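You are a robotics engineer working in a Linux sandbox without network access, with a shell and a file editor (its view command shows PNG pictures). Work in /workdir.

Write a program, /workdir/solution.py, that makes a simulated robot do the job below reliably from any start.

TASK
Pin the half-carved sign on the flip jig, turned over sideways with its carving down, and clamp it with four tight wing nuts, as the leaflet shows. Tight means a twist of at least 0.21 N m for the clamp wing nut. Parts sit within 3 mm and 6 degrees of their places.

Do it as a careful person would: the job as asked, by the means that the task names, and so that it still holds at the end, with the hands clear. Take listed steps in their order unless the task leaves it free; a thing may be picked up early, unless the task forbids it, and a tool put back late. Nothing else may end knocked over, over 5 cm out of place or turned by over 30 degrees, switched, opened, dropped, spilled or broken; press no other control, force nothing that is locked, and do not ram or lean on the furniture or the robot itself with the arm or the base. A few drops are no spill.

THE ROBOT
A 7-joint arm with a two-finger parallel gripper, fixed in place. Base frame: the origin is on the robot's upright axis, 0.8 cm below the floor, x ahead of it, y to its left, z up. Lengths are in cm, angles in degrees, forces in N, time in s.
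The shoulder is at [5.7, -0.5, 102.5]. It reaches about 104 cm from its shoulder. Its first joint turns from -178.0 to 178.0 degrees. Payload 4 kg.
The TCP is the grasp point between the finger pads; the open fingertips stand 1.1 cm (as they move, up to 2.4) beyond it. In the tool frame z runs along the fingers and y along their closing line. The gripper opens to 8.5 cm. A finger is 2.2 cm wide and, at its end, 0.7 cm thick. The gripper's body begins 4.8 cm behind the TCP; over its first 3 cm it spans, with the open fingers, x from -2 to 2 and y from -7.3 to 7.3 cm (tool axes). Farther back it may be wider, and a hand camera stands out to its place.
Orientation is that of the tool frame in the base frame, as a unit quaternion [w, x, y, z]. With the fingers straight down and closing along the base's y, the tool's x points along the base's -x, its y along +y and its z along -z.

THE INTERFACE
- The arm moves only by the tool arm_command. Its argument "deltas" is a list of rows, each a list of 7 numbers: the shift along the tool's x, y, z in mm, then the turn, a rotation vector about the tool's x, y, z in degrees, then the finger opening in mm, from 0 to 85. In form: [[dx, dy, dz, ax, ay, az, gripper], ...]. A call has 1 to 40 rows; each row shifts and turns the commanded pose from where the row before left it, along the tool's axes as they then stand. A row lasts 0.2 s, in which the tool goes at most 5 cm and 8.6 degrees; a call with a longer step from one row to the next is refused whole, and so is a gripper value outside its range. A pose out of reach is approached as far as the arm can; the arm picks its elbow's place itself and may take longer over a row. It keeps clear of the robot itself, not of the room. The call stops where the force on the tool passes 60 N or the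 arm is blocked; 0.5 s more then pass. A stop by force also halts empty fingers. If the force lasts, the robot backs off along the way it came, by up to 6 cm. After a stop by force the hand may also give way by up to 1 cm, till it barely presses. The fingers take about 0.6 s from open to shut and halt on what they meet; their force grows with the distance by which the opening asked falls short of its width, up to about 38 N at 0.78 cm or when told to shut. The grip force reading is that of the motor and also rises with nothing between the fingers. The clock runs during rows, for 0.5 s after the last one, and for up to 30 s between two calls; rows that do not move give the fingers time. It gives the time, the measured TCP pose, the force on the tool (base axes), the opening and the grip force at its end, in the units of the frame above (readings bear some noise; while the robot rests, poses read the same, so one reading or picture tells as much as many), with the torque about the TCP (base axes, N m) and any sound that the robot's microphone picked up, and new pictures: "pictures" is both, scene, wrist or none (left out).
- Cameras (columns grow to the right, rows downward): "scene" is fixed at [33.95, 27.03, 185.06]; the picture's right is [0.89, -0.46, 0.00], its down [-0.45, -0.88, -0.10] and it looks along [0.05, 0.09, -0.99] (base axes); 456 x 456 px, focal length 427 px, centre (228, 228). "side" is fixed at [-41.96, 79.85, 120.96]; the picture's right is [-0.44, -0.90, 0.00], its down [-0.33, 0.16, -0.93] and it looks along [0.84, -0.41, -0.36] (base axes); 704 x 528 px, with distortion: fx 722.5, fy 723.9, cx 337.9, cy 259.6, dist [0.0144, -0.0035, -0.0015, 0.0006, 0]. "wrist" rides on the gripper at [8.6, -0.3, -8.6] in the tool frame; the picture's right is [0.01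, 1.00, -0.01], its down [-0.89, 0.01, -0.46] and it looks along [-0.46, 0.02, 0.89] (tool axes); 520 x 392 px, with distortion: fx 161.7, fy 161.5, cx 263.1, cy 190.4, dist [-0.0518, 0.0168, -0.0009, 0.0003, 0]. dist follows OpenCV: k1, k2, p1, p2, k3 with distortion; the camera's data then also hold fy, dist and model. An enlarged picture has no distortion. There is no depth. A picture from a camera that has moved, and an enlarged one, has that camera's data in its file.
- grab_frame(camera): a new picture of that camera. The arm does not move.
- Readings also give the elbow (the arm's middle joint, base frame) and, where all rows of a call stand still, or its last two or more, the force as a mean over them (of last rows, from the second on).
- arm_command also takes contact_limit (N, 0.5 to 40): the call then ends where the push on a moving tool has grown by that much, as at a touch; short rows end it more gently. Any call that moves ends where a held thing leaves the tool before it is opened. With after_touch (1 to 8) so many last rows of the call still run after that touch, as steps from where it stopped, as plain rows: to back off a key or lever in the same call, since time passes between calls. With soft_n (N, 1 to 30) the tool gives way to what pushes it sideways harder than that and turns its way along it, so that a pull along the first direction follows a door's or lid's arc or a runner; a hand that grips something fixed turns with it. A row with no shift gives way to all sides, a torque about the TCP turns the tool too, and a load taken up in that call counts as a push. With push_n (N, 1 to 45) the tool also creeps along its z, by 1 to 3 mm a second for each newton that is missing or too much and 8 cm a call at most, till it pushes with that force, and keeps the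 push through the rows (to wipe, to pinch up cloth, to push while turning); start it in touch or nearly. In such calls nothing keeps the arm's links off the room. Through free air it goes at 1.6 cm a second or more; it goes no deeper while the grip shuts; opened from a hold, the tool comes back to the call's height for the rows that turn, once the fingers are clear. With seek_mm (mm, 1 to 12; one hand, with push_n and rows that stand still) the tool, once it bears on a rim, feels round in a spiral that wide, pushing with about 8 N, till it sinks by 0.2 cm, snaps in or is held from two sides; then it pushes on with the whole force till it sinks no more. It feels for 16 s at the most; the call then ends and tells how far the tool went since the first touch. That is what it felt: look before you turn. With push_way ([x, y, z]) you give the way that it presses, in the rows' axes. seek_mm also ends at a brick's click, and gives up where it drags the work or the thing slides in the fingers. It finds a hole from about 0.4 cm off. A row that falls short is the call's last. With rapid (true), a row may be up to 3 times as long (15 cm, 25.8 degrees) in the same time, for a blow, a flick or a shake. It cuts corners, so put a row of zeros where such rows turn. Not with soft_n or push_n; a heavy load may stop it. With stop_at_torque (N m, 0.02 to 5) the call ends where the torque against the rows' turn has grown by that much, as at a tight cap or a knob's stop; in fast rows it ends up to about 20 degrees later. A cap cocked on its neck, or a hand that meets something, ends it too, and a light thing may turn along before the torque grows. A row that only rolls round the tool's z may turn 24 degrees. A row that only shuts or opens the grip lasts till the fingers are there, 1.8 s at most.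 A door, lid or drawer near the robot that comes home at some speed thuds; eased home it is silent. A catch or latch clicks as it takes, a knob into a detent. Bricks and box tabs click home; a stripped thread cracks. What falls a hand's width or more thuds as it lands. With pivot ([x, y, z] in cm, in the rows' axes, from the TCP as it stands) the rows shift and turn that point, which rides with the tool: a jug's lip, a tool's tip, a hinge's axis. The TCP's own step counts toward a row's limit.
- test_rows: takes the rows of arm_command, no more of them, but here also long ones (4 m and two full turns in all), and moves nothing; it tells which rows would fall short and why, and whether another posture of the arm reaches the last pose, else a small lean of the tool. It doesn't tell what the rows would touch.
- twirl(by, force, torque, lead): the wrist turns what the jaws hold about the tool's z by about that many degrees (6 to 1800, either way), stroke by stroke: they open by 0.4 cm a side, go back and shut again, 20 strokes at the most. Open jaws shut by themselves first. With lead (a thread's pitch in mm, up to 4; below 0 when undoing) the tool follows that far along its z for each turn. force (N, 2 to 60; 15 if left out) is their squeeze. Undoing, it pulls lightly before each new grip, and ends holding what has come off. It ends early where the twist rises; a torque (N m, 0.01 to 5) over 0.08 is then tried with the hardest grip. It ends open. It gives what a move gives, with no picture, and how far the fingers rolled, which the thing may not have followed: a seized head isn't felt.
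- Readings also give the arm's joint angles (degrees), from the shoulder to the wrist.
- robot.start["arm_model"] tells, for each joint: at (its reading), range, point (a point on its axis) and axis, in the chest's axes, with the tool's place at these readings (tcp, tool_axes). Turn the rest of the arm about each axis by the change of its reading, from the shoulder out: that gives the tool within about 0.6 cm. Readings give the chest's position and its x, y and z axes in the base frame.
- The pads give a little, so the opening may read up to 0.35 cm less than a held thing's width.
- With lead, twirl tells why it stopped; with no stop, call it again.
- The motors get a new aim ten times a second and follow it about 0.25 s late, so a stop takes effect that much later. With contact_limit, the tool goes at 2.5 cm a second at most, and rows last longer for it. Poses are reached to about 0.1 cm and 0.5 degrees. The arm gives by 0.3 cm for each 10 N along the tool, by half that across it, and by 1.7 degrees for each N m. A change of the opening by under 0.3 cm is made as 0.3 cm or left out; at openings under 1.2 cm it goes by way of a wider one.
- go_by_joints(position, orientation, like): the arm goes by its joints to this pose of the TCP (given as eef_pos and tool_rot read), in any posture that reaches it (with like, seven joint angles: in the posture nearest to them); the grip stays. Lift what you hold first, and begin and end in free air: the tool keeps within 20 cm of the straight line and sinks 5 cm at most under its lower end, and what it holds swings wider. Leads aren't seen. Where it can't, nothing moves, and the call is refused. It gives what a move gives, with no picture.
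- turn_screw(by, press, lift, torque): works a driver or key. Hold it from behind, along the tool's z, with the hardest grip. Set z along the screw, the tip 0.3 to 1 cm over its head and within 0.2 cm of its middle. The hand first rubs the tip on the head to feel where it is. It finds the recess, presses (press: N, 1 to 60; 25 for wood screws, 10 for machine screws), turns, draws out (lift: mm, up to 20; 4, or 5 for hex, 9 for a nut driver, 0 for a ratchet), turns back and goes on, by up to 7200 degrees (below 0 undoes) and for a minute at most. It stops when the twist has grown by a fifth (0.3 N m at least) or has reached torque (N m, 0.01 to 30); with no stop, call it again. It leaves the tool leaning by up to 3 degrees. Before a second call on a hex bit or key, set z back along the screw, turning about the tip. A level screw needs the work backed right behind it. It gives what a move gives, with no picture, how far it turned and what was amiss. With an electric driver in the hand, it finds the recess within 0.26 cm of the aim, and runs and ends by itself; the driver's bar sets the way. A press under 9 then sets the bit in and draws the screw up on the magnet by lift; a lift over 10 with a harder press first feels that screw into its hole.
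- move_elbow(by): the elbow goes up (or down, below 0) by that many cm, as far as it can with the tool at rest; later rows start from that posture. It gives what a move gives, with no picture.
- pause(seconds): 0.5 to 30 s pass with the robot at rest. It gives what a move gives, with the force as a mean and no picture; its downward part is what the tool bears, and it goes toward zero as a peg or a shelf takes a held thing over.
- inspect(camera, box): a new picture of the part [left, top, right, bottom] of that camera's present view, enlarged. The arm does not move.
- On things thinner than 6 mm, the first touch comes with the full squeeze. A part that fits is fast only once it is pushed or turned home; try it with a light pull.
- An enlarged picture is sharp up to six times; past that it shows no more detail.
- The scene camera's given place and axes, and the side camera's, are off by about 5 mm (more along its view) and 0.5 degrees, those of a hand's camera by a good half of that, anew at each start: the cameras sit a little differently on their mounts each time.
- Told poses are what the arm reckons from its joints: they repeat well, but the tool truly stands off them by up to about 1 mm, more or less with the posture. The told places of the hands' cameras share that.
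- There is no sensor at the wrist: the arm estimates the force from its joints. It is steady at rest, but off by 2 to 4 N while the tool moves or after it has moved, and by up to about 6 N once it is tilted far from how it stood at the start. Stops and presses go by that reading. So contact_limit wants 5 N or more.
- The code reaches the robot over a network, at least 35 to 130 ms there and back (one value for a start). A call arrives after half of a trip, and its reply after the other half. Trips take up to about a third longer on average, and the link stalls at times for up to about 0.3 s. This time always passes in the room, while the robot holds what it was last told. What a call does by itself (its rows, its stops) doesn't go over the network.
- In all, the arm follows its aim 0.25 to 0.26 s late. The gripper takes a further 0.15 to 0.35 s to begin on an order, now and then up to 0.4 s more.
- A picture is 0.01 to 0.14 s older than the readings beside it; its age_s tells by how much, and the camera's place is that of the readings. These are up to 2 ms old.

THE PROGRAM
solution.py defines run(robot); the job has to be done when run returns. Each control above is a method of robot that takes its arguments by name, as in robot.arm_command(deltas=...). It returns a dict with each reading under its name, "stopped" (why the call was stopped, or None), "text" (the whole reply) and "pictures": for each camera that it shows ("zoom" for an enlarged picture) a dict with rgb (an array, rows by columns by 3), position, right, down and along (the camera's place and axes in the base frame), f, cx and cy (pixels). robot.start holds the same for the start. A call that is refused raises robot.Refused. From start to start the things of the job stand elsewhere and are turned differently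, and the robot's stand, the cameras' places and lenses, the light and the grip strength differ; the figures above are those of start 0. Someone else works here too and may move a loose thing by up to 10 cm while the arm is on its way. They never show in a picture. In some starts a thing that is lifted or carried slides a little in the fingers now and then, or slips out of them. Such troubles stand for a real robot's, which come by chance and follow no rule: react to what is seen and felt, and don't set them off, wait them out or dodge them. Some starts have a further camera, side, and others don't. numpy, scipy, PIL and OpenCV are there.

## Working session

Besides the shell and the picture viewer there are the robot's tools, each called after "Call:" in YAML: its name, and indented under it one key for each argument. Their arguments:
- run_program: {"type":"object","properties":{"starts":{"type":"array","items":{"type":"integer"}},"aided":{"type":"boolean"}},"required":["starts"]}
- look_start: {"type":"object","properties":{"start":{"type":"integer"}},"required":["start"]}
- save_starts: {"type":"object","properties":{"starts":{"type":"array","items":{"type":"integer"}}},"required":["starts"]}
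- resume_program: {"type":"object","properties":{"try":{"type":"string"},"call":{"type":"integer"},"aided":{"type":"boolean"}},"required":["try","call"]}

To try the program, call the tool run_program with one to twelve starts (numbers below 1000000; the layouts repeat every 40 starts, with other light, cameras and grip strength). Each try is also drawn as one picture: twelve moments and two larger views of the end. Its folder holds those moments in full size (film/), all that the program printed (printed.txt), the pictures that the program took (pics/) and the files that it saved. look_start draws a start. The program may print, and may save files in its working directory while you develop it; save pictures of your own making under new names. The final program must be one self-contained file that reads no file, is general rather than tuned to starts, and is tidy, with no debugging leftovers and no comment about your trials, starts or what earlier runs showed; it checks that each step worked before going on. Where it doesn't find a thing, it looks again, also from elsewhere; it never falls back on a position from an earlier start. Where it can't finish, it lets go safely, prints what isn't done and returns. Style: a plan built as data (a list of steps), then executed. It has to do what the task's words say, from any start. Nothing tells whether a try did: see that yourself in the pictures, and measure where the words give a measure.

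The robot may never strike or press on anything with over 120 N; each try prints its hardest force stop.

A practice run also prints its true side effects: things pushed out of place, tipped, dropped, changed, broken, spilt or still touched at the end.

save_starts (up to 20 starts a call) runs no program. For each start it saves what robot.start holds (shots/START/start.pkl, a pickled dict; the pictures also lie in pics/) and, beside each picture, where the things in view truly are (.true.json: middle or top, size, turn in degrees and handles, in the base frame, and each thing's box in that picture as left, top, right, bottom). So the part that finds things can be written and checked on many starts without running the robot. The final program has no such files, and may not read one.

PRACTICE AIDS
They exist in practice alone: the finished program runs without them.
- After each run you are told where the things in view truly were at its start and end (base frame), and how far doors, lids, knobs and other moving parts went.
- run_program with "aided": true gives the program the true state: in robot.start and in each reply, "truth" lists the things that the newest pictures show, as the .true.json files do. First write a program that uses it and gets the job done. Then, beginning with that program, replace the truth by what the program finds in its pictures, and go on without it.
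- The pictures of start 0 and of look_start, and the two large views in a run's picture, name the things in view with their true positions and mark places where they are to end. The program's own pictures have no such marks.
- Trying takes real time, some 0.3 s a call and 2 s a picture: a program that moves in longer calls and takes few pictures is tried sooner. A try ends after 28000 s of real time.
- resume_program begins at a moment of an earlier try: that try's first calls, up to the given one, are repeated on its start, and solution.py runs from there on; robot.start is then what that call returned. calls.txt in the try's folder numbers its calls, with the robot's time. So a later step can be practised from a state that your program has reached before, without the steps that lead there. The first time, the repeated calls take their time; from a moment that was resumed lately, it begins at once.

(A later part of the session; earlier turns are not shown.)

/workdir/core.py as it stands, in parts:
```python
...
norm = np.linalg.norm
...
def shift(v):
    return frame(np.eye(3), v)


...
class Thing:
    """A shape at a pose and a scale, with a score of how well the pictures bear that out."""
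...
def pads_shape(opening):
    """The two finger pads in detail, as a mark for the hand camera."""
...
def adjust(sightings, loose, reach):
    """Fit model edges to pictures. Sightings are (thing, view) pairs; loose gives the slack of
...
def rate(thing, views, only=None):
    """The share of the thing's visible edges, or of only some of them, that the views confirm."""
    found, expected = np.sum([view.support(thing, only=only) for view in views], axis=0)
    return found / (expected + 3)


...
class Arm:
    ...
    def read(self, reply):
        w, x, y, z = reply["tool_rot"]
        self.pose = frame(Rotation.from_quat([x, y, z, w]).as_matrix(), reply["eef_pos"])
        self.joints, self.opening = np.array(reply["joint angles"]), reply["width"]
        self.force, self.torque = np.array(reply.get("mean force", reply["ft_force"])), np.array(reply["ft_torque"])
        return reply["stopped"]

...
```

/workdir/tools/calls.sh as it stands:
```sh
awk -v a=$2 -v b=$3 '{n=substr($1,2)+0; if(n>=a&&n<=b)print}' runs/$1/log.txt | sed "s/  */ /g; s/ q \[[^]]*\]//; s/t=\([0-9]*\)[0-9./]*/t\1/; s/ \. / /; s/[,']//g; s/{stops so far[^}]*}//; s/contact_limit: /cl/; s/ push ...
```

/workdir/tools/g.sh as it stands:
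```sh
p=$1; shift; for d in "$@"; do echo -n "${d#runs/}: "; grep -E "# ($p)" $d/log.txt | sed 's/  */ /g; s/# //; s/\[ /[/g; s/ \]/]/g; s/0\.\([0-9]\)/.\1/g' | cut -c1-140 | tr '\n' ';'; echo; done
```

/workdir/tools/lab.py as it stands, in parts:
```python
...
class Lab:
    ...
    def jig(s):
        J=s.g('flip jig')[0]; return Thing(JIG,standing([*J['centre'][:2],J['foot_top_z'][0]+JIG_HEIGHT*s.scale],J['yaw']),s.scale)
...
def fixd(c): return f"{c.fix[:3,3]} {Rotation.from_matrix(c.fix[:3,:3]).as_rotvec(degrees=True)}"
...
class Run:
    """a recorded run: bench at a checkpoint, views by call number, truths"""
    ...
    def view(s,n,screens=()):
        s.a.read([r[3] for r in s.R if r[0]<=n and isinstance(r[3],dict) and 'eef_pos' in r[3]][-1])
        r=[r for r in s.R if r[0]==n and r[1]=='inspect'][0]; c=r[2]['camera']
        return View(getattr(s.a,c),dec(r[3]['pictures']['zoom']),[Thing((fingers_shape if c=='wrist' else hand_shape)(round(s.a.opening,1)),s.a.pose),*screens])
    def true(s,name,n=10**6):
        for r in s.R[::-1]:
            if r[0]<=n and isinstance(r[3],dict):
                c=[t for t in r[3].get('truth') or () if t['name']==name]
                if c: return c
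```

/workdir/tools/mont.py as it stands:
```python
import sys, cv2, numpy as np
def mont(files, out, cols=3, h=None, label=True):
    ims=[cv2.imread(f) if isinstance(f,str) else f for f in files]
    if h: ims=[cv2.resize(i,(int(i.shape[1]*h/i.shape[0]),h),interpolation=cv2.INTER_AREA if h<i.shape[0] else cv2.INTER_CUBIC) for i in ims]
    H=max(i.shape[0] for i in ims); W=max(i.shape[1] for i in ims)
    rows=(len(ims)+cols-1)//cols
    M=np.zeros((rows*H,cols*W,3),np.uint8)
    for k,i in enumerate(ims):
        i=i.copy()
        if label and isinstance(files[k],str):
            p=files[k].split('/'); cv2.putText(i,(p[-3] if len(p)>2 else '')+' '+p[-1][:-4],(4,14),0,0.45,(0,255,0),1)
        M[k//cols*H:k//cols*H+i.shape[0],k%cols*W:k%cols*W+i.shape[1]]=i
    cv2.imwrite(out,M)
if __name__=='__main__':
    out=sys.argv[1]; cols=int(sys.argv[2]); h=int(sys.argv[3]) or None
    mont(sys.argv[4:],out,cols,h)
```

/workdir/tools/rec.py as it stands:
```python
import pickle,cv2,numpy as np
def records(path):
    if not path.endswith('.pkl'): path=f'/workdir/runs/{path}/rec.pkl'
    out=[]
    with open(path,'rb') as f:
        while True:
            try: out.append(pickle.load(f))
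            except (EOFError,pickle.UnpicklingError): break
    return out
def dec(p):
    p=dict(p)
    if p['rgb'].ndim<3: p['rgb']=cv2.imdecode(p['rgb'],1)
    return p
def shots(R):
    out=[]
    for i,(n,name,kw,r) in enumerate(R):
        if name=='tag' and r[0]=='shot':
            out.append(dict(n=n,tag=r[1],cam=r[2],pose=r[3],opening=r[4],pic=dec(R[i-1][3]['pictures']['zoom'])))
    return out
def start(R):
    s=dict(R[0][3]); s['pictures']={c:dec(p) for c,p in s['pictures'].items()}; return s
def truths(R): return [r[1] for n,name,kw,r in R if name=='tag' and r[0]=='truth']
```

Call:
run_program:
  starts: [1,15,5,8,50,52,11,47,2,6,13,18]
  aided: true

```text
start 1: the program ran to its end; ended at 1741 s after 959 calls; force stops 0; side effects: none; picture: runs/030_start1/film.png
truly, at the start (base frame, cm): flip jig middle [38.2, 37.7, 78.8], turned -49.0 degrees; half-carved sign middle [21.7, 57.2, 80.7], turned -86.0 degrees; dowel pin middle [48.0, 16.3, 77.1], turned 22.0 degrees; dowel pin middle [53.9, 9.0, 77.1], turned 125.0 degrees; toe clamp middle [54.4, 25.6, 77.2], turned 155.0 degrees; toe clamp middle [62.6, 3.5, 75.5], turned 51.0 degrees; toe clamp middle [65.9, 31.3, 77.2], turned 142.0 degrees; toe clamp middle [64.6, 18.3, 77.2], turned 58.0 degrees; clamp wing nut middle [44.1, 17.8, 76.9], turned 55.0 degrees; clamp wing nut middle [57.5, 17.0, 76.9], turned 2.0 degrees; clamp wing nut middle [50.4, 9.4, 76.9], turned 149.0 degrees; clamp wing nut middle [72.3, 7.3, 75.1], turned 4.0 degrees; clamp board middle [59.5, 19.5, 75.3], turned -51.0 degrees; batten board middle [21.8, 59.8, 77.3], turned -40.0 degrees; leaflet middle [68.2, 52.4, 87.7], turned -47.0 degrees
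truly, at the end (base frame, cm): flip jig middle [38.3, 37.7, 78.8], turned -49.0 degrees; half-carved sign middle [38.3, 37.7, 80.9], turned 131.0 degrees; dowel pin middle [33.1, 33.2, 80.9], turned 93.0 degrees; dowel pin middle [43.5, 42.3, 80.9], turned 155.0 degrees; toe clamp middle [43.6, 47.6, 81.3], turned -49.0 degrees; toe clamp middle [48.8, 41.7, 81.3], turned -49.0 degrees; toe clamp middle [32.9, 27.8, 81.3], turned 131.0 degrees; toe clamp middle [27.8, 33.9, 81.3], turned 131.0 degrees; clamp wing nut middle [27.8, 33.9, 83.0], turned -81.0 degrees; clamp wing nut middle [43.6, 47.6, 83.0], turned 77.0 degrees; clamp wing nut middle [48.8, 41.6, 83.0], turned -118.0 degrees; clamp wing nut middle [33.0, 27.9, 83.0], turned 76.0 degrees; clamp board middle [59.5, 19.5, 75.3], turned -51.0 degrees; batten board middle [21.8, 59.8, 77.3], turned -40.0 degrees; leaflet middle [68.2, 52.4, 87.7], turned -47.0 degrees
put in pin 1: injected drop
put on clamp 1: injected drop
The sign is pinned and clamped.

start 15: the program ran to its end; ended at 574 s after 495 calls; force stops 0; side effects: none; picture: runs/030_start15/film.png
truly, at the start (base frame, cm): flip jig middle [44.9, 44.7, 78.5], turned 143.0 degrees; half-carved sign middle [25.0, 57.8, 80.2], turned -42.0 degrees; dowel pin middle [52.1, 23.4, 76.8], turned 116.0 degrees; dowel pin middle [58.4, 17.0, 76.8], turned 80.0 degrees; toe clamp middle [58.9, 36.5, 77.0], turned -121.0 degrees; toe clamp middle [68.7, 12.4, 75.3], turned -62.0 degrees; toe clamp middle [66.7, 39.1, 77.0], turned -180.0 degrees; toe clamp middle [76.7, 19.0, 75.3], turned -4.0 degrees; clamp wing nut middle [63.3, 30.5, 76.7], turned -153.0 degrees; clamp wing nut middle [56.7, 30.3, 76.7],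 turned 124.0 degrees; clamp wing nut middle [63.0, 20.1, 76.7], turned 146.0 degrees; clamp wing nut middle [69.0, 24.7, 76.7], turned -90.0 degrees; clamp board middle [62.6, 27.5, 75.2], turned -45.0 degrees
truly, at the end (base frame, cm): flip jig middle [44.9, 44.7, 78.5], turned 143.0 degrees; half-carved sign middle [25.0, 57.8, 80.2], turned -42.0 degrees; dowel pin middle [52.1, 23.4, 76.8], turned 116.0 degrees; dowel pin middle [40.9, 39.4, 81.4], turned 159.0 degrees; toe clamp middle [58.9, 36.5, 77.0], turned -121.0 degrees; toe clamp middle [68.7, 12.4, 75.3], turned -62.0 degrees; toe clamp middle [66.7, 39.1, 77.0], turned -180.0 degrees; toe clamp middle [76.7, 19.0, 75.3], turned -4.0 degrees; clamp wing nut middle [63.3, 30.5, 76.7], turned -153.0 degrees; clamp wing nut middle [56.7, 30.3, 76.7], turned 124.0 degrees; clamp wing nut middle [63.0, 20.1, 76.7], turned 146.0 degrees; clamp wing nut middle [69.0, 24.7, 76.7], turned -90.0 degrees; clamp board middle [62.6, 27.5, 75.2], turned -45.0 degrees; batten board middle [24.3, 60.2, 77.0], turned -50.0 degrees; leaflet middle [78.8, 57.0, 87.6], turned -43.0 degrees
put in pin 1: there is no pin in the hole
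put in pin 1: there is no pin in the hole
put in pin 1: there is no pin in the hole
put in pin 1: there is no pin in the hole
put in pin 1: there is no pin in the hole
put in pin 1: there is no pin in the hole
put in pin 1: there is no pin in the hole
Not done: put in pin 1, put in pin 2, turn the sign over onto the pins, put on clamp 1, put on clamp 2, put on clamp 3, put on clamp 4, screw down nut 1, screw down nut 2, screw down nut 3, screw down nut 4

start 5: the program ran to its end; ended at 1337 s after 779 calls; force stops 0; side effects: none; picture: runs/030_start5/film.png
truly, at the start (base frame, cm): flip jig middle [35.7, 40.3, 77.6], turned -50.0 degrees; half-carved sign middle [13.4, 59.7, 79.9], turned 117.0 degrees; dowel pin middle [39.6, 18.4, 75.8], turned 38.0 degrees; dowel pin middle [44.9, 10.4, 75.8], turned 34.0 degrees; toe clamp middle [52.2, 30.0, 76.0], turned -160.0 degrees; toe clamp middle [58.6, 23.3, 76.0], turned -1.0 degrees; toe clamp middle [66.0, 36.0, 74.2], turned 130.0 degrees; toe clamp middle [58.0, 13.4, 76.0], turned -28.0 degrees; clamp wing nut middle [40.4, 14.0, 75.6], turned 128.0 degrees; clamp wing nut middle [47.3, 17.1, 75.6], turned 87.0 degrees; clamp wing nut middle [51.8, 6.1, 73.8], turned 58.0 degrees; clamp wing nut middle [45.4, 6.3, 75.6], turned 162.0 degrees; clamp board middle [51.6, 20.5, 74.0], turned -57.0 degrees
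truly, at the end (base frame, cm): flip jig middle [35.7, 40.2, 77.6], turned -50.0 degrees; half-carved sign middle [35.7, 40.2, 79.7], turned 130.0 degrees; dowel pin middle [41.1, 44.7, 79.7], turned 58.0 degrees; dowel pin middle [30.4, 35.7, 79.7], turned 71.0 degrees; toe clamp middle [41.2, 50.2, 80.1], turned -50.0 degrees; toe clamp middle [24.9, 36.4, 80.1], turned 130.0 degrees; toe clamp middle [30.2, 30.2, 80.1], turned 128.0 degrees; toe clamp middle [46.4, 44.0, 80.1], turned -50.0 degrees; clamp wing nut middle [46.4, 44.0, 81.8], turned 77.0 degrees; clamp wing nut middle [25.0, 36.4, 81.8], turned 90.0 degrees; clamp wing nut middle [30.2, 30.3, 81.8], turned 73.0 degrees; clamp wing nut middle [41.2, 50.1, 81.8], turned 70.0 degrees; clamp board middle [51.6, 20.5, 74.0], turned -57.0 degrees; batten board middle [15.4, 60.2, 76.2], turned -49.0 degrees; leaflet middle [57.4, 62.5, 86.4], turned -60.0 degrees
put in pin 1: injected drop
screw down nut 4: injected drop
The sign is pinned and clamped.

start 8: the program ran to its end; ended at 440 s after 535 calls; force stops 0; side effects: none; picture: runs/030_start8/film.png
truly, at the start (base frame, cm): flip jig middle [31.9, 45.9, 79.2], turned 130.0 degrees; half-carved sign middle [16.2, 63.6, 81.0], turned 123.0 degrees; dowel pin middle [43.5, 19.1, 77.5], turned 35.0 degrees; dowel pin middle [50.7, 13.3, 77.5], turned 170.0 degrees; toe clamp middle [53.5, 39.0, 77.6], turned -142.0 degrees; toe clamp middle [56.4, 11.7, 77.6], turned -11.0 degrees; toe clamp middle [74.1, 32.2, 75.9], turned 137.0 degrees; toe clamp middle [61.4, 30.7, 77.6], turned 8.0 degrees; clamp wing nut middle [45.6, 26.2, 77.3], turned -10.0 degrees; clamp wing nut middle [56.5, 31.2, 77.3], turned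 -54.0 degrees; clamp wing nut middle [56.4, 20.1, 77.3], turned 83.0 degrees; clamp wing nut middle [69.5, 21.5, 75.5], turned -50.0 degrees; clamp board middle [53.8, 24.6, 75.8], turned -38.0 degrees
truly, at the end (base frame, cm): flip jig middle [31.9, 45.9, 79.2], turned 130.0 degrees; half-carved sign middle [16.2, 63.6, 81.0], turned 123.0 degrees; dowel pin middle [34.4, 31.2, 76.9], turned -30.0 degrees; dowel pin middle [26.7, 41.5, 81.3], turned -143.0 degrees; toe clamp middle [53.5, 39.0, 77.6], turned -142.0 degrees; toe clamp middle [56.4, 11.7, 77.6], turned -11.0 degrees; toe clamp middle [74.1, 32.2, 75.9], turned 137.0 degrees; toe clamp middle [61.4, 30.7, 77.6], turned 8.0 degrees; clamp wing nut middle [45.6, 26.2, 77.3], turned -10.0 degrees; clamp wing nut middle [56.5, 31.2, 77.3], turned -54.0 degrees; clamp wing nut middle [56.4, 20.1, 77.3], turned 83.0 degrees; clamp wing nut middle [69.5, 21.5, 75.5], turned -50.0 degrees; clamp board middle [53.8, 24.6, 75.8], turned -38.0 degrees; batten board middle [17.1, 64.2, 77.6], turned -47.0 degrees
put in pin 1: injected drop
put in pin 2: a part is not where it was seen
put in pin 2: a part is not where it was seen
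put in pin 2: a part is not where it was seen
put in pin 2: a part is not where it was seen
put in pin 2: a part is not where it was seen
put in pin 2: a part is not where it was seen
put in pin 2: a part is not where it was seen
Not done: put in pin 2, turn the sign over onto the pins, put on clamp 1, put on clamp 2, put on clamp 3, put on clamp 4, screw down nut 1, screw down nut 2, screw down nut 3, screw down nut 4

start 50: the program ran to its end; ended at 1579 s after 910 calls; force stops 0; side effects: none; picture: runs/030_start50/film.png
truly, at the start (base frame, cm): flip jig middle [38.1, 41.7, 77.9], turned -39.0 degrees; half-carved sign middle [8.3, 55.2, 79.7], turned -176.0 degrees; dowel pin middle [48.0, 22.4, 76.2], turned 127.0 degrees; dowel pin middle [55.4, 16.9, 76.2], turned -10.0 degrees; toe clamp middle [56.8, 24.0, 76.3], turned 151.0 degrees; toe clamp middle [69.6, 26.5, 76.3], turned 50.0 degrees; toe clamp middle [64.9, 36.7, 76.3], turned 138.0 degrees; toe clamp middle [68.8, 17.0, 74.6], turned 54.0 degrees; clamp wing nut middle [44.2, 20.2, 75.0], turned -174.0 degrees; clamp wing nut middle [49.8, 19.9, 76.0], turned 3.0 degrees; clamp wing nut middle [74.7, 27.5, 74.3], turned -140.0 degrees; clamp wing nut middle [60.3, 11.7, 74.3], turned 92.0 degrees; batten board middle [10.5, 54.8, 76.3], turned -56.0 degrees
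truly, at the end (base frame, cm): flip jig middle [39.4, 41.5, 77.9], turned -44.0 degrees; half-carved sign middle [39.4, 41.4, 79.9], turned 136.0 degrees; dowel pin middle [34.8, 36.6, 79.9], turned 93.0 degrees; dowel pin middle [44.1, 46.3, 79.9], turned 61.0 degrees; toe clamp middle [35.2, 31.4, 80.3], turned 136.0 degrees; toe clamp middle [43.7, 51.6, 80.3], turned -43.0 degrees; toe clamp middle [49.2, 46.2, 80.3], turned -44.0 degrees; toe clamp middle [29.5, 36.7, 80.3], turned 137.0 degrees; clamp wing nut middle [43.6, 51.6, 82.0], turned 128.0 degrees; clamp wing nut middle [49.3, 46.2, 82.0], turned -49.0 degrees; clamp wing nut middle [29.6, 36.7, 82.0], turned -37.0 degrees; clamp wing nut middle [35.2, 31.4, 82.0], turned 130.0 degrees; clamp board middle [58.3, 28.8, 74.5], turned -38.0 degrees; batten board middle [10.5, 54.8, 76.3], turned -56.0 degrees; leaflet middle [63.4, 64.8, 86.9], turned -42.0 degrees
put in pin 1: injected drop
turn the sign over onto the pins: the jig is not where it was
put on clamp 2: a part is not where it was seen
The sign is pinned and clamped.

start 52: the program ran to its end; ended at 457 s after 520 calls; force stops 0; side effects: none; picture: runs/030_start52/film.png
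truly, at the start (base frame, cm): flip jig middle [43.9, 33.8, 77.4], turned -37.0 degrees; half-carved sign middle [28.8, 55.5, 79.5], turned 54.0 degrees; dowel pin middle [47.7, 7.7, 75.6], turned -148.0 degrees; dowel pin middle [54.6, 1.4, 75.6], turned -166.0 degrees; toe clamp middle [58.7, 18.7, 75.8], turned -59.0 degrees; toe clamp middle [65.5, 14.9, 75.8], turned -52.0 degrees; toe clamp middle [74.1, 14.8, 75.8], turned 115.0 degrees; toe clamp middle [65.3, -0.6, 74.6], turned -54.0 degrees; clamp wing nut middle [49.5, 16.6, 75.5], turned 35.0 degrees; clamp wing nut middle [44.3, 9.8, 75.5], turned 163.0 degrees; clamp wing nut middle [60.3, 4.2, 75.5], turned -161.0 degrees; clamp wing nut middle [73.2, 7.8, 73.7], turned -65.0 degrees; batten board middle [28.8, 57.6, 76.0], turned -37.0 degrees
truly, at the end (base frame, cm): flip jig middle [43.9, 33.8, 77.4], turned -37.0 degrees; half-carved sign middle [28.8, 55.5, 79.5], turned 54.0 degrees; dowel pin middle [48.1, 39.2, 79.5], turned -118.0 degrees; dowel pin middle [47.3, 14.8, 76.9], turned -165.0 degrees; toe clamp middle [58.7, 18.8, 75.8], turned -59.0 degrees; toe clamp middle [65.5, 14.9, 75.8], turned -52.0 degrees; toe clamp middle [74.1, 14.8, 75.8], turned 115.0 degrees; toe clamp middle [65.3, -0.6, 74.6], turned -54.0 degrees; clamp wing nut middle [49.5, 16.6, 75.5], turned 35.0 degrees; clamp wing nut middle [44.3, 9.9, 75.5], turned 163.0 degrees; clamp wing nut middle [60.3, 4.2, 75.5], turned -161.0 degrees; clamp wing nut middle [73.2, 7.8, 73.7], turned -65.0 degrees; clamp board middle [58.5, 12.6, 73.9], turned -43.0 degrees; batten board middle [28.8, 57.6, 76.0], turned -37.0 degrees; leaflet middle [76.4, 41.8, 86.3], turned -52.0 degrees
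put in pin 2: injected drop
put in pin 2: a part is not where it was seen
put in pin 2: a part is not where it was seen
put in pin 2: a part is not where it was seen
put in pin 2: a part is not where it was seen
put in pin 2: a part is not where it was seen
put in pin 2: a part is not where it was seen
Not done: put in pin 2, turn the sign over onto the pins, put on clamp 1, put on clamp 2, put on clamp 3, put on clamp 4, screw down nut 1, screw down nut 2, screw down nut 3, screw down nut 4

start 11: the program ran to its end; ended at 443 s after 688 calls; force stops 0; side effects: none; picture: runs/030_start11/film.png
truly, at the start (base frame, cm): flip jig middle [32.5, 38.5, 78.5], turned 133.0 degrees; half-carved sign middle [17.8, 54.7, 80.3], turned -69.0 degrees; dowel pin middle [40.7, 17.7, 76.7], turned 165.0 degrees; dowel pin middle [47.6, 11.3, 76.7], turned -37.0 degrees; toe clamp middle [43.9, 28.1, 76.9], turned 97.0 degrees; toe clamp middle [54.2, 16.7, 76.9], turned 86.0 degrees; toe clamp middle [65.2, 35.0, 75.1], turned 103.0 degrees; toe clamp middle [64.8, 21.5, 76.9], turned 42.0 degrees; clamp wing nut middle [52.1, 35.3, 76.5], turned 19.0 degrees; clamp wing nut middle [50.6, 24.5, 76.5], turned 152.0 degrees; clamp wing nut middle [46.3, 18.7, 76.5], turned -65.0 degrees; clamp wing nut middle [59.1, 10.3, 74.8], turned 66.0 degrees; batten board middle [16.3, 56.1, 76.9], turned -44.0 degrees; clamp board middle [51.7, 22.5, 75.0], turned -43.0 degrees
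truly, at the end (base frame, cm): flip jig middle [32.5, 38.5, 78.5], turned 133.0 degrees; half-carved sign middle [17.8, 54.7, 80.3], turned -69.0 degrees; dowel pin middle [38.7, 33.1, 78.3], turned 165.0 degrees; dowel pin middle [27.4, 33.9, 80.6], turned 2.0 degrees; toe clamp middle [43.9, 28.1, 76.9], turned 97.0 degrees; toe clamp middle [54.2, 16.7, 76.9], turned 86.0 degrees; toe clamp middle [65.2, 35.0, 75.1], turned 103.0 degrees; toe clamp middle [64.8, 21.5, 76.9], turned 42.0 degrees; clamp wing nut middle [52.1, 35.3, 76.5], turned 19.0 degrees; clamp wing nut middle [50.6, 24.5, 76.5], turned 152.0 degrees; clamp wing nut middle [46.3, 18.7, 76.5], turned -65.0 degrees; clamp wing nut middle [59.1, 10.3, 74.8], turned 66.0 degrees; batten board middle [16.3, 56.1, 76.9], turned -44.0 degrees; leaflet middle [55.5, 63.8, 87.4], turned -46.0 degrees
put in pin 2: injected drop
put in pin 2: a part is not where it was seen
put in pin 2: a part is not where it was seen
put in pin 2: a part is not where it was seen
put in pin 2: a part is not where it was seen
put in pin 2: a part is not where it was seen
  return _methods._mean(a, axis=axis, dtype=dtype,
  ret = ret.dtype.type(ret / rcount)
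put in pin 2: a part is not to be seen
Not done: put in pin 2, turn the sign over onto the pins, put on clamp 1, put on clamp 2, put on clamp 3, put on clamp 4, screw down nut 1, screw down nut 2, screw down nut 3, screw down nut 4

start 47: the program ran to its end; ended at 451 s after 518 calls; force stops 0; side effects: none; picture: runs/030_start47/film.png
truly, at the start (base frame, cm): flip jig middle [50.3, 28.3, 77.4], turned -46.0 degrees; half-carved sign middle [46.6, 56.6, 79.7], turned -55.0 degrees; dowel pin middle [57.0, 1.3, 75.8], turned 165.0 degrees; dowel pin middle [61.2, -6.0, 75.8], turned 125.0 degrees; toe clamp middle [69.3, 10.1, 75.9], turned -33.0 degrees; toe clamp middle [71.1, 1.2, 75.9], turned -109.0 degrees; toe clamp middle [84.3, 5.2, 74.3], turned 20.0 degrees; toe clamp middle [76.6, 5.0, 75.9], turned 78.0 degrees; clamp wing nut middle [58.5, -10.3, 74.0], turned -112.0 degrees; clamp wing nut middle [53.4, 4.2, 75.6], turned -127.0 degrees; clamp wing nut middle [67.8, -9.6, 74.6], turned -171.0 degrees; clamp wing nut middle [80.5, -7.8, 74.0], turned 65.0 degrees; clamp board middle [67.7, 2.6, 74.2], turned -60.0 degrees
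truly, at the end (base frame, cm): flip jig middle [50.3, 28.3, 77.4], turned -46.0 degrees; half-carved sign middle [47.1, 56.9, 79.7], turned -55.0 degrees; dowel pin middle [54.7, 32.7, 79.3], turned -163.0 degrees; dowel pin middle [60.4, -4.4, 76.9], turned 159.0 degrees; toe clamp middle [69.3, 10.1, 75.9], turned -33.0 degrees; toe clamp middle [71.1, 1.2, 75.9], turned -109.0 degrees; toe clamp middle [84.3, 5.2, 74.3], turned 20.0 degrees; toe clamp middle [76.6, 5.0, 75.9], turned 78.0 degrees; clamp wing nut middle [58.5, -10.3, 74.0], turned -112.0 degrees; clamp wing nut middle [53.4, 4.2, 75.6], turned -127.0 degrees; clamp wing nut middle [67.8, -9.6, 74.6], turned -171.0 degrees; clamp wing nut middle [80.5, -7.8, 74.0], turned 65.0 degrees; clamp board middle [67.7, 2.6, 74.2], turned -60.0 degrees; batten board middle [47.2, 55.5, 76.3], turned -82.0 degrees
put in pin 2: injected drop
put in pin 2: a part is not where it was seen
put in pin 2: a part is not where it was seen
put in pin 2: the fingers met something on their way to a part
put in pin 2: a part is not where it was seen
put in pin 2: a part is not where it was seen
put in pin 2: a part is not where it was seen
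Not done: put in pin 2, turn the sign over onto the pins, put on clamp 1, put on clamp 2, put on clamp 3, put on clamp 4, screw down nut 1, screw down nut 2, screw down nut 3, screw down nut 4

start 2: the program ran to its end; ended at 1298 s after 787 calls; force stops 0; side effects: none; picture: runs/030_start2/film.png
truly, at the start (base frame, cm): flip jig middle [42.6, 46.7, 78.2], turned -50.0 degrees; half-carved sign middle [22.7, 56.4, 80.1], turned -16.0 degrees; dowel pin middle [49.6, 23.3, 76.5], turned 3.0 degrees; dowel pin middle [56.7, 17.4, 76.5], turned -148.0 degrees; toe clamp middle [53.8, 36.0, 76.7], turned 60.0 degrees; toe clamp middle [60.2, 14.3, 76.7], turned 19.0 degrees; toe clamp middle [64.4, 37.1, 76.7], turned -89.0 degrees; toe clamp middle [66.5, 26.3, 76.7], turned -136.0 degrees; clamp wing nut middle [52.6, 21.5, 76.4], turned 78.0 degrees; clamp wing nut middle [47.9, 26.4, 76.4], turned -174.0 degrees; clamp wing nut middle [68.4, 18.4, 74.6], turned -173.0 degrees; clamp wing nut middle [73.3, 23.6, 74.6], turned 29.0 degrees; batten board middle [23.3, 59.0, 76.8], turned -35.0 degrees
truly, at the end (base frame, cm): flip jig middle [42.6, 46.6, 78.2], turned -50.0 degrees; half-carved sign middle [42.6, 46.6, 80.3], turned 130.0 degrees; dowel pin middle [47.7, 50.9, 80.3], turned 22.0 degrees; dowel pin middle [37.4, 42.3, 80.3], turned -92.0 degrees; toe clamp middle [32.2, 43.0, 80.7], turned 130.0 degrees; toe clamp middle [37.2, 37.2, 80.7], turned 130.0 degrees; toe clamp middle [52.9, 50.2, 80.7], turned -50.0 degrees; toe clamp middle [47.9, 56.2, 80.7], turned -50.0 degrees; clamp wing nut middle [47.9, 56.1, 82.3], turned 30.0 degrees; clamp wing nut middle [32.3, 43.1, 82.3], turned 30.0 degrees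; clamp wing nut middle [37.3, 37.1, 82.3], turned 31.0 degrees; clamp wing nut middle [52.9, 50.2, 82.3], turned 36.0 degrees; clamp board middle [60.0, 28.6, 74.8], turned -40.0 degrees; batten board middle [23.3, 59.0, 76.8], turned -35.0 degrees; leaflet middle [63.3, 64.0, 87.2], turned -50.0 degrees
put in pin 2: injected drop
put in pin 2: a part is no longer where it was measured
put in pin 2: a part is not where it was seen
The sign is pinned and clamped.

start 6: the program ran to its end; ended at 1242 s after 719 calls; force stops 0; side effects: none; picture: runs/030_start6/film.png
truly, at the start (base frame, cm): flip jig middle [39.0, 47.4, 77.3], turned -43.0 degrees; half-carved sign middle [22.0, 64.7, 80.0], turned -12.0 degrees; dowel pin middle [51.9, 22.6, 75.7], turned -81.0 degrees; dowel pin middle [59.0, 17.6, 75.7], turned -139.0 degrees; toe clamp middle [64.6, 35.2, 75.8], turned -56.0 degrees; toe clamp middle [70.9, 16.2, 74.2], turned 103.0 degrees; toe clamp middle [76.9, 42.5, 74.2], turned 130.0 degrees; toe clamp middle [78.2, 28.9, 74.2], turned 131.0 degrees; clamp wing nut middle [47.6, 22.9, 75.5], turned 3.0 degrees; clamp wing nut middle [57.0, 35.8, 75.5], turned 20.0 degrees; clamp wing nut middle [59.9, 24.5, 75.5], turned 48.0 degrees; clamp wing nut middle [72.3, 30.2, 75.5], turned 75.0 degrees
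truly, at the end (base frame, cm): flip jig middle [39.0, 47.3, 77.3], turned -42.0 degrees; half-carved sign middle [39.0, 47.3, 79.2], turned 138.0 degrees; dowel pin middle [34.7, 42.6, 79.3], turned 41.0 degrees; dowel pin middle [43.3, 52.1, 79.2], turned -99.0 degrees; toe clamp middle [48.2, 52.1, 79.6], turned -42.0 degrees; toe clamp middle [29.7, 42.6, 79.6], turned 138.0 degrees; toe clamp middle [35.1, 37.6, 79.6], turned 138.0 degrees; toe clamp middle [42.8, 56.9, 79.6], turned -42.0 degrees; clamp wing nut middle [48.2, 52.0, 81.2], turned 68.0 degrees; clamp wing nut middle [29.8, 42.6, 81.2], turned 77.0 degrees; clamp wing nut middle [42.8, 57.0, 81.2], turned -104.0 degrees; clamp wing nut middle [35.2, 37.7, 81.2], turned -123.0 degrees; clamp board middle [61.4, 28.4, 74.1], turned -35.0 degrees; batten board middle [19.7, 64.8, 76.3], turned -41.0 degrees; leaflet middle [62.2, 65.7, 86.5], turned -39.0 degrees
put in pin 2: injected drop
screw down nut 3: injected drop
The sign is pinned and clamped.

start 13: the program ran to its end; ended at 443 s after 385 calls; force stops 0; side effects: none; picture: runs/030_start13/film.png
truly, at the start (base frame, cm): flip jig middle [35.6, 36.2, 77.4], turned -44.0 degrees; half-carved sign middle [25.1, 58.6, 79.4], turned 12.0 degrees; dowel pin middle [43.7, 19.2, 75.7], turned -58.0 degrees; dowel pin middle [49.7, 12.4, 75.7], turned -10.0 degrees; toe clamp middle [53.0, 30.6, 75.9], turned -134.0 degrees; toe clamp middle [60.6, 23.4, 75.9], turned 34.0 degrees; toe clamp middle [75.0, 26.5, 74.1], turned 50.0 degrees; toe clamp middle [69.7, 15.1, 74.1], turned 82.0 degrees; clamp wing nut middle [43.4, 22.4, 75.5], turned -13.0 degrees; clamp wing nut middle [50.4, 27.2, 75.5], turned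 102.0 degrees; clamp wing nut middle [55.5, 11.0, 75.5], turned -98.0 degrees; clamp wing nut middle [66.1, 26.5, 75.5], turned 72.0 degrees; clamp board middle [54.6, 22.8, 74.0], turned -48.0 degrees; leaflet middle [64.7, 56.5, 86.4], turned -63.0 degrees
truly, at the end (base frame, cm): flip jig middle [35.6, 36.2, 77.4], turned -44.0 degrees; half-carved sign middle [25.1, 58.6, 79.4], turned 12.0 degrees; dowel pin middle [42.7, 27.8, 73.5], turned -46.0 degrees; dowel pin middle [40.2, 41.1, 79.4], turned 25.0 degrees; toe clamp middle [53.0, 30.6, 75.9], turned -134.0 degrees; toe clamp middle [60.6, 23.4, 75.9], turned 34.0 degrees; toe clamp middle [75.0, 26.5, 74.1], turned 50.0 degrees; toe clamp middle [69.7, 15.1, 74.1], turned 82.0 degrees; clamp wing nut middle [50.1, 18.7, 75.5], turned -70.0 degrees; clamp wing nut middle [50.4, 27.2, 75.5], turned 102.0 degrees; clamp wing nut middle [55.5, 11.0, 75.5], turned -98.0 degrees; clamp wing nut middle [66.1, 26.5, 75.5], turned 72.0 degrees; clamp board middle [54.6, 22.8, 74.0], turned -49.0 degrees; leaflet middle [64.7, 56.5, 86.4], turned -63.0 degrees; batten board middle [25.5, 61.5, 76.0], turned -27.0 degrees
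put in pin 1: injected drop
put in pin 2: there is no room to grasp a part
put in pin 2: there is no room to grasp a part
put in pin 2: there is no room to grasp a part
put in pin 2: there is no room to grasp a part
put in pin 2: there is no room to grasp a part
put in pin 2: there is no room to grasp a part
put in pin 2: there is no room to grasp a part
Not done: put in pin 2, turn the sign over onto the pins, put on clamp 1, put on clamp 2, put on clamp 3, put on clamp 4, screw down nut 1, screw down nut 2, screw down nut 3, screw down nut 4

start 18: the program ran to its end; ended at 1435 s after 766 calls; force stops 0; side effects: none; picture: runs/030_start18/film.png
truly, at the start (base frame, cm): flip jig middle [38.0, 41.4, 78.3], turned -43.0 degrees; half-carved sign middle [17.0, 67.1, 80.9], turned 90.0 degrees; dowel pin middle [48.0, 21.8, 76.7], turned -3.0 degrees; dowel pin middle [54.5, 15.9, 76.7], turned -138.0 degrees; toe clamp middle [52.8, 32.7, 76.8], turned 40.0 degrees; toe clamp middle [74.2, 24.2, 75.2], turned 161.0 degrees; toe clamp middle [63.1, 35.8, 76.8], turned 105.0 degrees; toe clamp middle [68.4, 29.0, 76.8], turned 7.0 degrees; clamp wing nut middle [46.3, 17.5, 74.9], turned -52.0 degrees; clamp wing nut middle [59.7, 26.8, 76.5], turned -149.0 degrees; clamp wing nut middle [55.6, 13.0, 76.5], turned -124.0 degrees; clamp wing nut middle [61.8, 19.7, 76.5], turned -42.0 degrees; clamp board middle [58.1, 26.4, 75.1], turned -42.0 degrees
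truly, at the end (base frame, cm): flip jig middle [38.1, 41.4, 78.3], turned -43.0 degrees; half-carved sign middle [38.1, 41.4, 80.3], turned 137.0 degrees; dowel pin middle [33.8, 36.7, 80.3], turned 173.0 degrees; dowel pin middle [42.5, 46.1, 80.3], turned -107.0 degrees; toe clamp middle [28.8, 36.7, 80.6], turned 137.0 degrees; toe clamp middle [34.2, 31.7, 80.6], turned 137.0 degrees; toe clamp middle [47.4, 46.1, 80.6], turned -43.0 degrees; toe clamp middle [42.0, 51.0, 80.6], turned -43.0 degrees; clamp wing nut middle [34.3, 31.7, 82.2], turned 72.0 degrees; clamp wing nut middle [42.0, 51.1, 82.2], turned 82.0 degrees; clamp wing nut middle [28.8, 36.7, 82.2], turned 86.0 degrees; clamp wing nut middle [47.4, 46.0, 82.2], turned 68.0 degrees; clamp board middle [58.1, 26.4, 75.1], turned -42.0 degrees; batten board middle [18.1, 66.3, 77.3], turned -80.0 degrees
put in pin 1: injected drop
put on clamp 4: a part is not where it was seen
The sign is pinned and clamped.
```

```bash
cd /workdir && bash tools/calls.sh 030_start15 58 86 125 | grep -v "# STATE"; bash tools/g.sh "proud|slid|CHECK pin" runs/030_start15 | cut -c1-900; bash tools/g.sh "proud|slid" runs/030_start{1,5,8,50,52,11,47,2,6,13,18}
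```

```text
[58] arm 5 t70 [58.37 17.01 82.97] F [1.3 0.5 -1.7] M [-0.08 0.18 -0.07] w 0.59 
[59] arm 4 t72 [58.4 17.01 92.16] F [0.0 -1.4 -0.3] M [0.3 0.0 0.0] w 0.59 
[60] arm 10 t74 [41.08 39.46 92.19] F [2.0 -0.8 0.4] M [0.16 0.27 0.01] w 0.59 
[61] arm 2 t75 [41.01 39.43 87.49] F [-1.5 -2.1 0.7] M [0.3 -0.11 0.09] w 0.59 
[63] # whole 0.77 0.77 [-0. -0. -0.06]
[64] arm 3 t77 [41.03 39.4 86.27] F [-2.1 0.3 1.2] M [-0.03 -0.31 0.17] w 0.59 
[65] arm 2 t77 [41.05 39.42 85.67] F [0.1 -1.8 0.2] M [0.22 -0.1 0.15] w 0.59 
[66] arm 7 {push_n: 4} t79 [41.06 39.44 85.35] F [0.0 -0.9 3.4] M [0.02 0.05 0.16] w 0.59 
[67] arm 6 {push_n: 10} t81 [41.05 39.44 85.35] F [0.0 -1.3 9.3] M [0.01 0.05 0.18] w 0.59 
[68] arm 6 {push_n: 15} t83 [41.05 39.42 85.07] F [-3.6 -1.6 15.6] M [0.08 -0.21 0.06] w 0.59 
[69] arm 6 {push_n: 9.0} t85 [41.05 39.42 85.07] F [-2.5 -0.3 9.4] M [0.13 -0.25 0.04] w 0.59 
[70] arm 6 {push_n: 3.0} t86 [41.07 39.43 85.07] F [-2.6 -0.7 2.9] M [0.17 -0.22 0.08] w 0.59 
[71] arm 2 t88 [41.07 39.3 84.87] F [-0.5 0.3 1.2] M [0.05 0.05 0.15] w 1.82 
[72] arm 4 t89 [41.11 39.3 88.46] F [-0.6 0.1 -1.0] M [-0.02 -0.12 0.01] w 1.82 
[73] arm 2 t91 [41.12 39.29 88.47] F [-0.7 0.1 -1.1] M [-0.03 -0.13 0.01] w 0.0 
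[74] arm 1 t91 [41.06 39.36 88.03] F [-0.8 -1.4 -0.5] M [0.03 -0.15 0.19] w 0.0 
[75] arm 11 {cl7} t94 [41.05 39.48 85.78] F [-1.0 -1.4 5.6] M [0.13 0.08 0.14] w 0.0 
[76] arm 6 {push_n: 10} t96 [41.06 39.43 85.76] F [-0.7 -0.3 9.3] M [0.17 -0.19 0.14] w 0.0 
[77] arm 6 {push_n: 6.5} t98 [41.0 39.39 85.77] F [-3.2 -2.2 7.9] M [0.23 -0.35 0.06] w 0.0 
[78] arm 6 {push_n: 3.0} t99 [41.0 39.4 85.78] F [-2.2 -0.8 2.6] M [0.2 -0.18 0.09] w 0.0 
[79] arm 2 t100 [40.97 39.33 88.52] F [-0.3 0.1 -0.6] M [0.02 0.0 0.19] w 0.0 
[79] # proud -0.48
[79] # TROUBLE there is no pin in the hole
[80] arm 2 t102 [40.97 39.34 88.52] F [-0.3 0.2 -0.4] M [0.01 0.0 0.18] w 0.99 
[81] arm 7 t104 [40.98 39.31 91.55] F [0.9 0.0 -1.4] M [0.18 0.19 0.04] w 0.99 
[82] arm 2 t105 [40.99 39.37 96.23] F [-1.6 -0.4 -2.2] M [0.09 -0.22 0.0] w 0.99 
[83] arm 2 t106 [40.96 39.33 101.61] F [-1.3 -0.2 -1.2] M [0.05 -0.18 0.08] w 0.99 
[84] arm 3 t107 [41.0 39.31 108.68] F [-1.4 0.1 -0.4] M [0.09 -0.15 -0.14] w 0.99 
[85] go_ 0 t112 [23.76 -25.35 108.59] F [0.4 -0.1 -0.3] M [0.07 0.05 0.08] w 0.99 
[86] arm 2 t113 [23.73 -25.42 103.68] F [-1.0 -0.1 0.2] M [-0.02 -0.18 0.09] w 0.99 
030_start15: [44] CHECK pin sc=.78 tilt=.2/0 ERR [.09 .04 1.31] -125;[44] CHECK pin sc=.77 tilt=.3/0 ERR [.08 -.04 1.31] -161;[51] CHECK pin sc=.69 tilt=.7/0 ERR [-.05 -.03 1.43] -118;[79] proud -.48;[110] CHECK pin sc=.77 tilt=.3/0 ERR [.08 -.05 1.31] -161;[110] CHECK pin sc=.77 tilt=1.6/1 ERR [-.05 -.03 1.85] -110;[117] CHECK pin sc=.82 tilt=1.3/1 ERR [.04 -.01 1.34] -106;[139] slid -.03;[161] proud -.53;[191] CHECK pin sc=.78 tilt=.4/0 ERR [.08 -.05 1.31] -161;[191] CHECK pin sc=.63 tilt=2.5/7 ERR [-.2 -.11 1.85] -122;[198] CHECK pin sc=.80 tilt=6.4/7 ERR [.01 -.04 1.27] -126;[228] proud -.49;[258] CHECK pin sc=.77 tilt=.3/0 ERR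 [.08 -.04 1.31] -161;[258] CHECK pin sc=.76 tilt=1.2/1 ERR [-.08 -.04 1.85] -136;[265] CHECK pin sc=.80 tilt=1.3/1 ERR [-.01 -.06 1.38] -134;[294] proud -.47;[324] CHECK pin sc=.77 tilt=.4/0 ERR [.08 -.05 1.31] -161;[324] CHECK pin sc=.80 tilt=.7/1 ERR [-.08 -
030_start1: [159] proud -.03;[192] slid .13;[223] proud -.01;[319] proud -.01;
030_start5: [157] proud -.05;[204] proud -.05;[291] proud -.04;
030_start8: [146] proud -.12;
030_start50: [142] proud .14;[171] slid -.04;[200] proud -.02;[360] proud .16;
030_start52: [94] proud -.02;
030_start11: [103] proud -.16;
030_start47: [90] proud -.11;
030_start2: [92] proud -.07;[282] slid -.02;[313] proud -.08;[370] proud -.08;
030_start6: [85] proud -.16;[175] proud -.13;[230] proud -.17;
030_start13: [132] proud -.11;
030_start18: [132] proud -.1;[164] slid -.03;[192] proud -.08;[276] proud -.1;
```

```bash
cd /workdir && cat > /tmp/c1.py <<'E'
exec(open('/workdir/tools/lab.py').read())
for d in sorted(glob.glob('runs/028*')+glob.glob('runs/029*')+glob.glob('runs/030*'),key=lambda d:int(d.split('start')[1])):
    r=Run(d[5:],1); b=r.b; J=r.true('flip jig',3)[0]
    print(d[5:],'dz %.2f'%(b.level-J['foot_top_z'][0]),'ds %.3f'%(b.scale-J['size'][1]/28),(b.jig.middle-J['centre'])[:2].round(2),fixd(r.a.wrist))
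E
python3 /tmp/c1.py; grep -n "inspect" runs/030_start15/calls.txt | head -12 | cut -c1-100
```

```text
029_start0 dz -0.04 ds 0.001 [-0.08 -0.05] [-0.338 -0.272 -0.095] [0.049 0.205 0.244]
028_start1 dz -0.02 ds -0.005 [0.02 0.03] [-0.168 -0.268 -0.065] [ 0.058  0.115 -0.151]
030_start1 dz -0.17 ds -0.001 [0.01 0.01] [-0.204 -0.279 -0.04 ] [ 0.088  0.201 -0.326]
030_start2 dz -0.03 ds -0.002 [-0.05  0.  ] [-0.109  0.093 -0.068] [ 0.018 -0.328 -0.284]
029_start3 dz -0.05 ds 0.001 [ 0.08 -0.1 ] [-0.131 -0.097  0.247] [-0.185  0.158  0.034]
028_start4 dz -0.02 ds 0.001 [-0.06 -0.02] [-0.042 -0.177  0.149] [-0.219  0.268 -0.041]
029_start4 dz -0.04 ds 0.001 [-0.06 -0.03] [-0.061 -0.102  0.198] [-0.008  0.316 -0.088]
028_start5 dz -0.17 ds 0.002 [-0.09  0.  ] [-0.002 -0.129  0.559] [ 0.373  0.249 -0.31 ]
030_start5 dz -0.07 ds -0.003 [-0.06  0.02] [-0.002 -0.114  0.595] [ 0.283  0.251 -0.26 ]
030_start6 dz 0.01 ds -0.003 [-0.04 -0.02] [-0.249  0.018  0.246] [-0.134 -0.017 -0.398]
029_start7 dz 0.11 ds -0.004 [0.1  0.08] [-0.129 -0.08  -0.644] [-0.187  0.076 -0.149]
028_start8 dz -0.03 ds -0.001 [ 0.05 -0.04] [-0.009 -0.091  0.073] [ 0.218 -0.114  0.07 ]
030_start8 dz -0.04 ds 0.000 [ 0.03 -0.04] [-0.065 -0.088  0.054] [ 0.208 -0.043  0.126]
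028_start9 dz -0.01 ds 0.001 [ 0.01 -0.01] [-0.164 -0.363 -0.211] [ 0.125  0.217 -0.234]
029_start9 dz 0.04 ds -0.001 [ 0.03 -0.01] [-0.05  -0.332 -0.211] [ 0.158  0.026 -0.24 ]
029_start10 dz -0.05 ds 0.002 [0.08 0.01] [-0.236  0.216  0.011] [-0.022 -0.018 -0.033]
028_start11 dz 0.01 ds -0.003 [-0.01  0.05] [-0.071  0.117  0.066] [0.173 0.104 0.375]
029_start11 dz 0.06 ds -0.005 [-0.05  0.03] [-0.063  0.133  0.074] [ 0.115 -0.015  0.37 ]
030_start11 dz 0.10 ds -0.005 [-0.04 -0.  ] [-0.106  0.029  0.088] [-0.228  0.129  0.294]
029_start13 dz -0.01 ds -0.000 [0.   0.05] [-0.253 -0.007  0.403] [-0.101 -0.406 -0.209]
030_start13 dz -0.03 ds 0.000 [0.   0.04] [-0.265 -0.029  0.409] [-0.141 -0.399 -0.226]
028_start14 dz -0.07 ds -0.004 [0.11 0.02] [0.101 0.169 1.014] [-0.034 -0.058  0.164]
029_start14 dz -0.08 ds -0.004 [0.12 0.03] [0.068 0.188 1.022] [ 0.083 -0.049  0.348]
028_start15 dz -0.10 ds 0.002 [ 0.02 -0.02] [-0.075 -0.258  1.215] [-0.087  0.361 -0.186]
030_start15 dz 1.33 ds 0.001 [0.05 0.02] [-0.118  0.442 -0.006] [ 0.255  0.399 -0.687]
029_start16 dz -0.01 ds -0.000 [ 0.08 -0.01] [-0.224  0.245  0.258] [ 0.143  0.141 -0.292]
029_start17 dz 0.00 ds -0.001 [0.06 0.05] [ 0.082 -0.322 -0.414] [-0.084  0.134  0.004]
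030_start18 dz -0.01 ds 0.001 [ 0.12 -0.02] [ 0.098 -0.108 -0.117] [-0.225  0.013 -0.102]
028_start19 dz 0.11 ds -0.007 [0.1  0.01] [-0.004 -0.311  0.285] [-0.013  0.104 -0.324]
029_start19 dz 0.02 ds -0.003 [0.08 0.02] [-0.009 -0.327  0.268] [ 0.064  0.021 -0.27 ]
028_start47 dz 0.06 ds -0.003 [-0.03  0.02] [-0.034 -0.148  0.042] [-0.482  0.225 -0.168]
030_start47 dz 0.03 ds -0.002 [-0.02  0.03] [-0.01  -0.158  0.031] [-0.5    0.174 -0.116]
028_start50 dz 0.07 ds -0.001 [0.02 0.08] [ 0.196  0.075 -0.175] [ 0.167 -0.001 -0.02 ]
030_start50 dz -0.04 ds 0.001 [0.   0.08] [ 0.257 -0.027 -0.13 ] [-0.068 -0.197  0.053]
028_start52 dz -0.00 ds -0.005 [ 0.06 -0.03] [-0.093 -0.035  0.246] [ 0.311 -0.275 -0.166]
030_start52 dz -0.12 ds -0.002 [ 0.01 -0.03] [-0.228 -0.013  0.293] [ 0.366 -0.041 -0.268]
4:4 10.0 s inspect
5:5 11.1 s inspect
6:6 12.2 s inspect
10:10 20.4 s inspect
11:11 21.6 s inspect
13:13 24.3 s inspect
15:15 26.9 s inspect
16:16 27.0 s inspect
19:19 30.3 s inspect
24:24 41.9 s inspect
25:25 42.2 s inspect
27:27 43.6 s inspect
```

```bash
cd /workdir && cat > /tmp/c2.py <<'E'
exec(open('/workdir/tools/lab.py').read())
for d in sorted(glob.glob('runs/029*')+glob.glob('runs/030*'),key=lambda d:int(d.split('start')[1])):
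    r=Run(d[5:],1); w=r.a.wrist; was=w.fix
    ns=[x[0] for x in r.R if x[1]=='inspect' and x[2]['camera']=='wrist'][:5]
    v=r.view(ns[4]); v.screens=[]; pads=Thing(pads_shape(5.025),r.a.pose)
    def try_fix(offset):
        w.fix = shift(offset); adjust([(pads, v)], {w: w.doubt}, 0.25); return rate(pads, [v]), w.fix
    t0=time.time()
    res=sorted(map(try_fix,product((-.45,0,.45),(-.45,0,.45),np.arange(-1.8,1.9,.45))),key=lambda r:-r[0])
    ok=[norm((f-res[0][1])[:3,3])<.25 for _,f in res]
    print(d[5:],'%.2f'%res[0][0],res[0][1][:3,3].round(2),was[:3,3].round(2),'hits',sum(ok),'next %.2f'%max(s for (s,_),o in zip(res,ok) if not o),'t%.1f'%(time.time()-t0))
E
python3 /tmp/c2.py
```

```text
029_start0 0.80 [-0.35 -0.31 -0.08] [-0.34 -0.27 -0.09] hits 3 next 0.45 t1.1
030_start1 0.79 [-0.17 -0.32 -0.03] [-0.2  -0.28 -0.04] hits 2 next 0.56 t1.2
030_start2 0.79 [-0.12  0.07 -0.06] [-0.11  0.09 -0.07] hits 2 next 0.55 t1.1
029_start3 0.79 [-0.1  -0.14  0.26] [-0.13 -0.1   0.25] hits 4 next 0.49 t1.3
029_start4 0.84 [-0.04 -0.17  0.23] [-0.06 -0.1   0.2 ] hits 5 next 0.62 t1.2
030_start5 0.82 [ 0.02 -0.18  0.62] [-0.   -0.11  0.6 ] hits 4 next 0.59 t1.2
030_start6 0.53 [-0.13 -0.16  0.59] [-0.25  0.02  0.25] hits 1 next 0.53 t1.1
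029_start7 0.83 [-0.08 -0.09 -0.63] [-0.13 -0.08 -0.64] hits 2 next 0.59 t1.0
030_start8 0.80 [-0.07 -0.14  0.08] [-0.07 -0.09  0.05] hits 3 next 0.56 t1.1
029_start9 0.81 [-0.07 -0.37 -0.19] [-0.05 -0.33 -0.21] hits 3 next 0.60 t1.1
029_start10 0.46 [-0.41  0.19 -0.31] [-0.24  0.22  0.01] hits 2 next 0.42 t1.2
029_start11 0.81 [-0.08  0.08  0.09] [-0.06  0.13  0.07] hits 4 next 0.59 t1.1
030_start11 0.81 [-0.09  0.02  0.09] [-0.11  0.03  0.09] hits 4 next 0.58 t1.0
029_start13 0.83 [-0.26 -0.02  0.41] [-0.25 -0.01  0.4 ] hits 1 next 0.55 t1.1
030_start13 0.83 [-0.27 -0.03  0.41] [-0.27 -0.03  0.41] hits 2 next 0.55 t1.2
029_start14 0.82 [0.05 0.12 1.05] [0.07 0.19 1.02] hits 3 next 0.58 t1.1
030_start15 0.80 [ 0.   -0.19  1.23] [-0.12  0.44 -0.01] hits 4 next 0.58 t1.1
029_start16 0.78 [-0.21  0.22  0.27] [-0.22  0.24  0.26] hits 3 next 0.46 t1.0
029_start17 0.83 [ 0.08 -0.36 -0.4 ] [ 0.08 -0.32 -0.41] hits 3 next 0.61 t1.0
030_start18 0.84 [ 0.15 -0.15 -0.09] [ 0.1  -0.11 -0.12] hits 4 next 0.56 t1.1
029_start19 0.84 [ 0.01 -0.36  0.28] [-0.01 -0.33  0.27] hits 4 next 0.62 t1.0
030_start47 0.84 [-0.02 -0.16  0.03] [-0.01 -0.16  0.03] hits 6 next 0.60 t1.0
030_start50 0.57 [0.02 0.09 0.09] [ 0.26 -0.03 -0.13] hits 2 next 0.51 t1.1
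030_start52 0.53 [-0.09 -0.    0.56] [-0.23 -0.01  0.29] hits 1 next 0.44 t1.1
```

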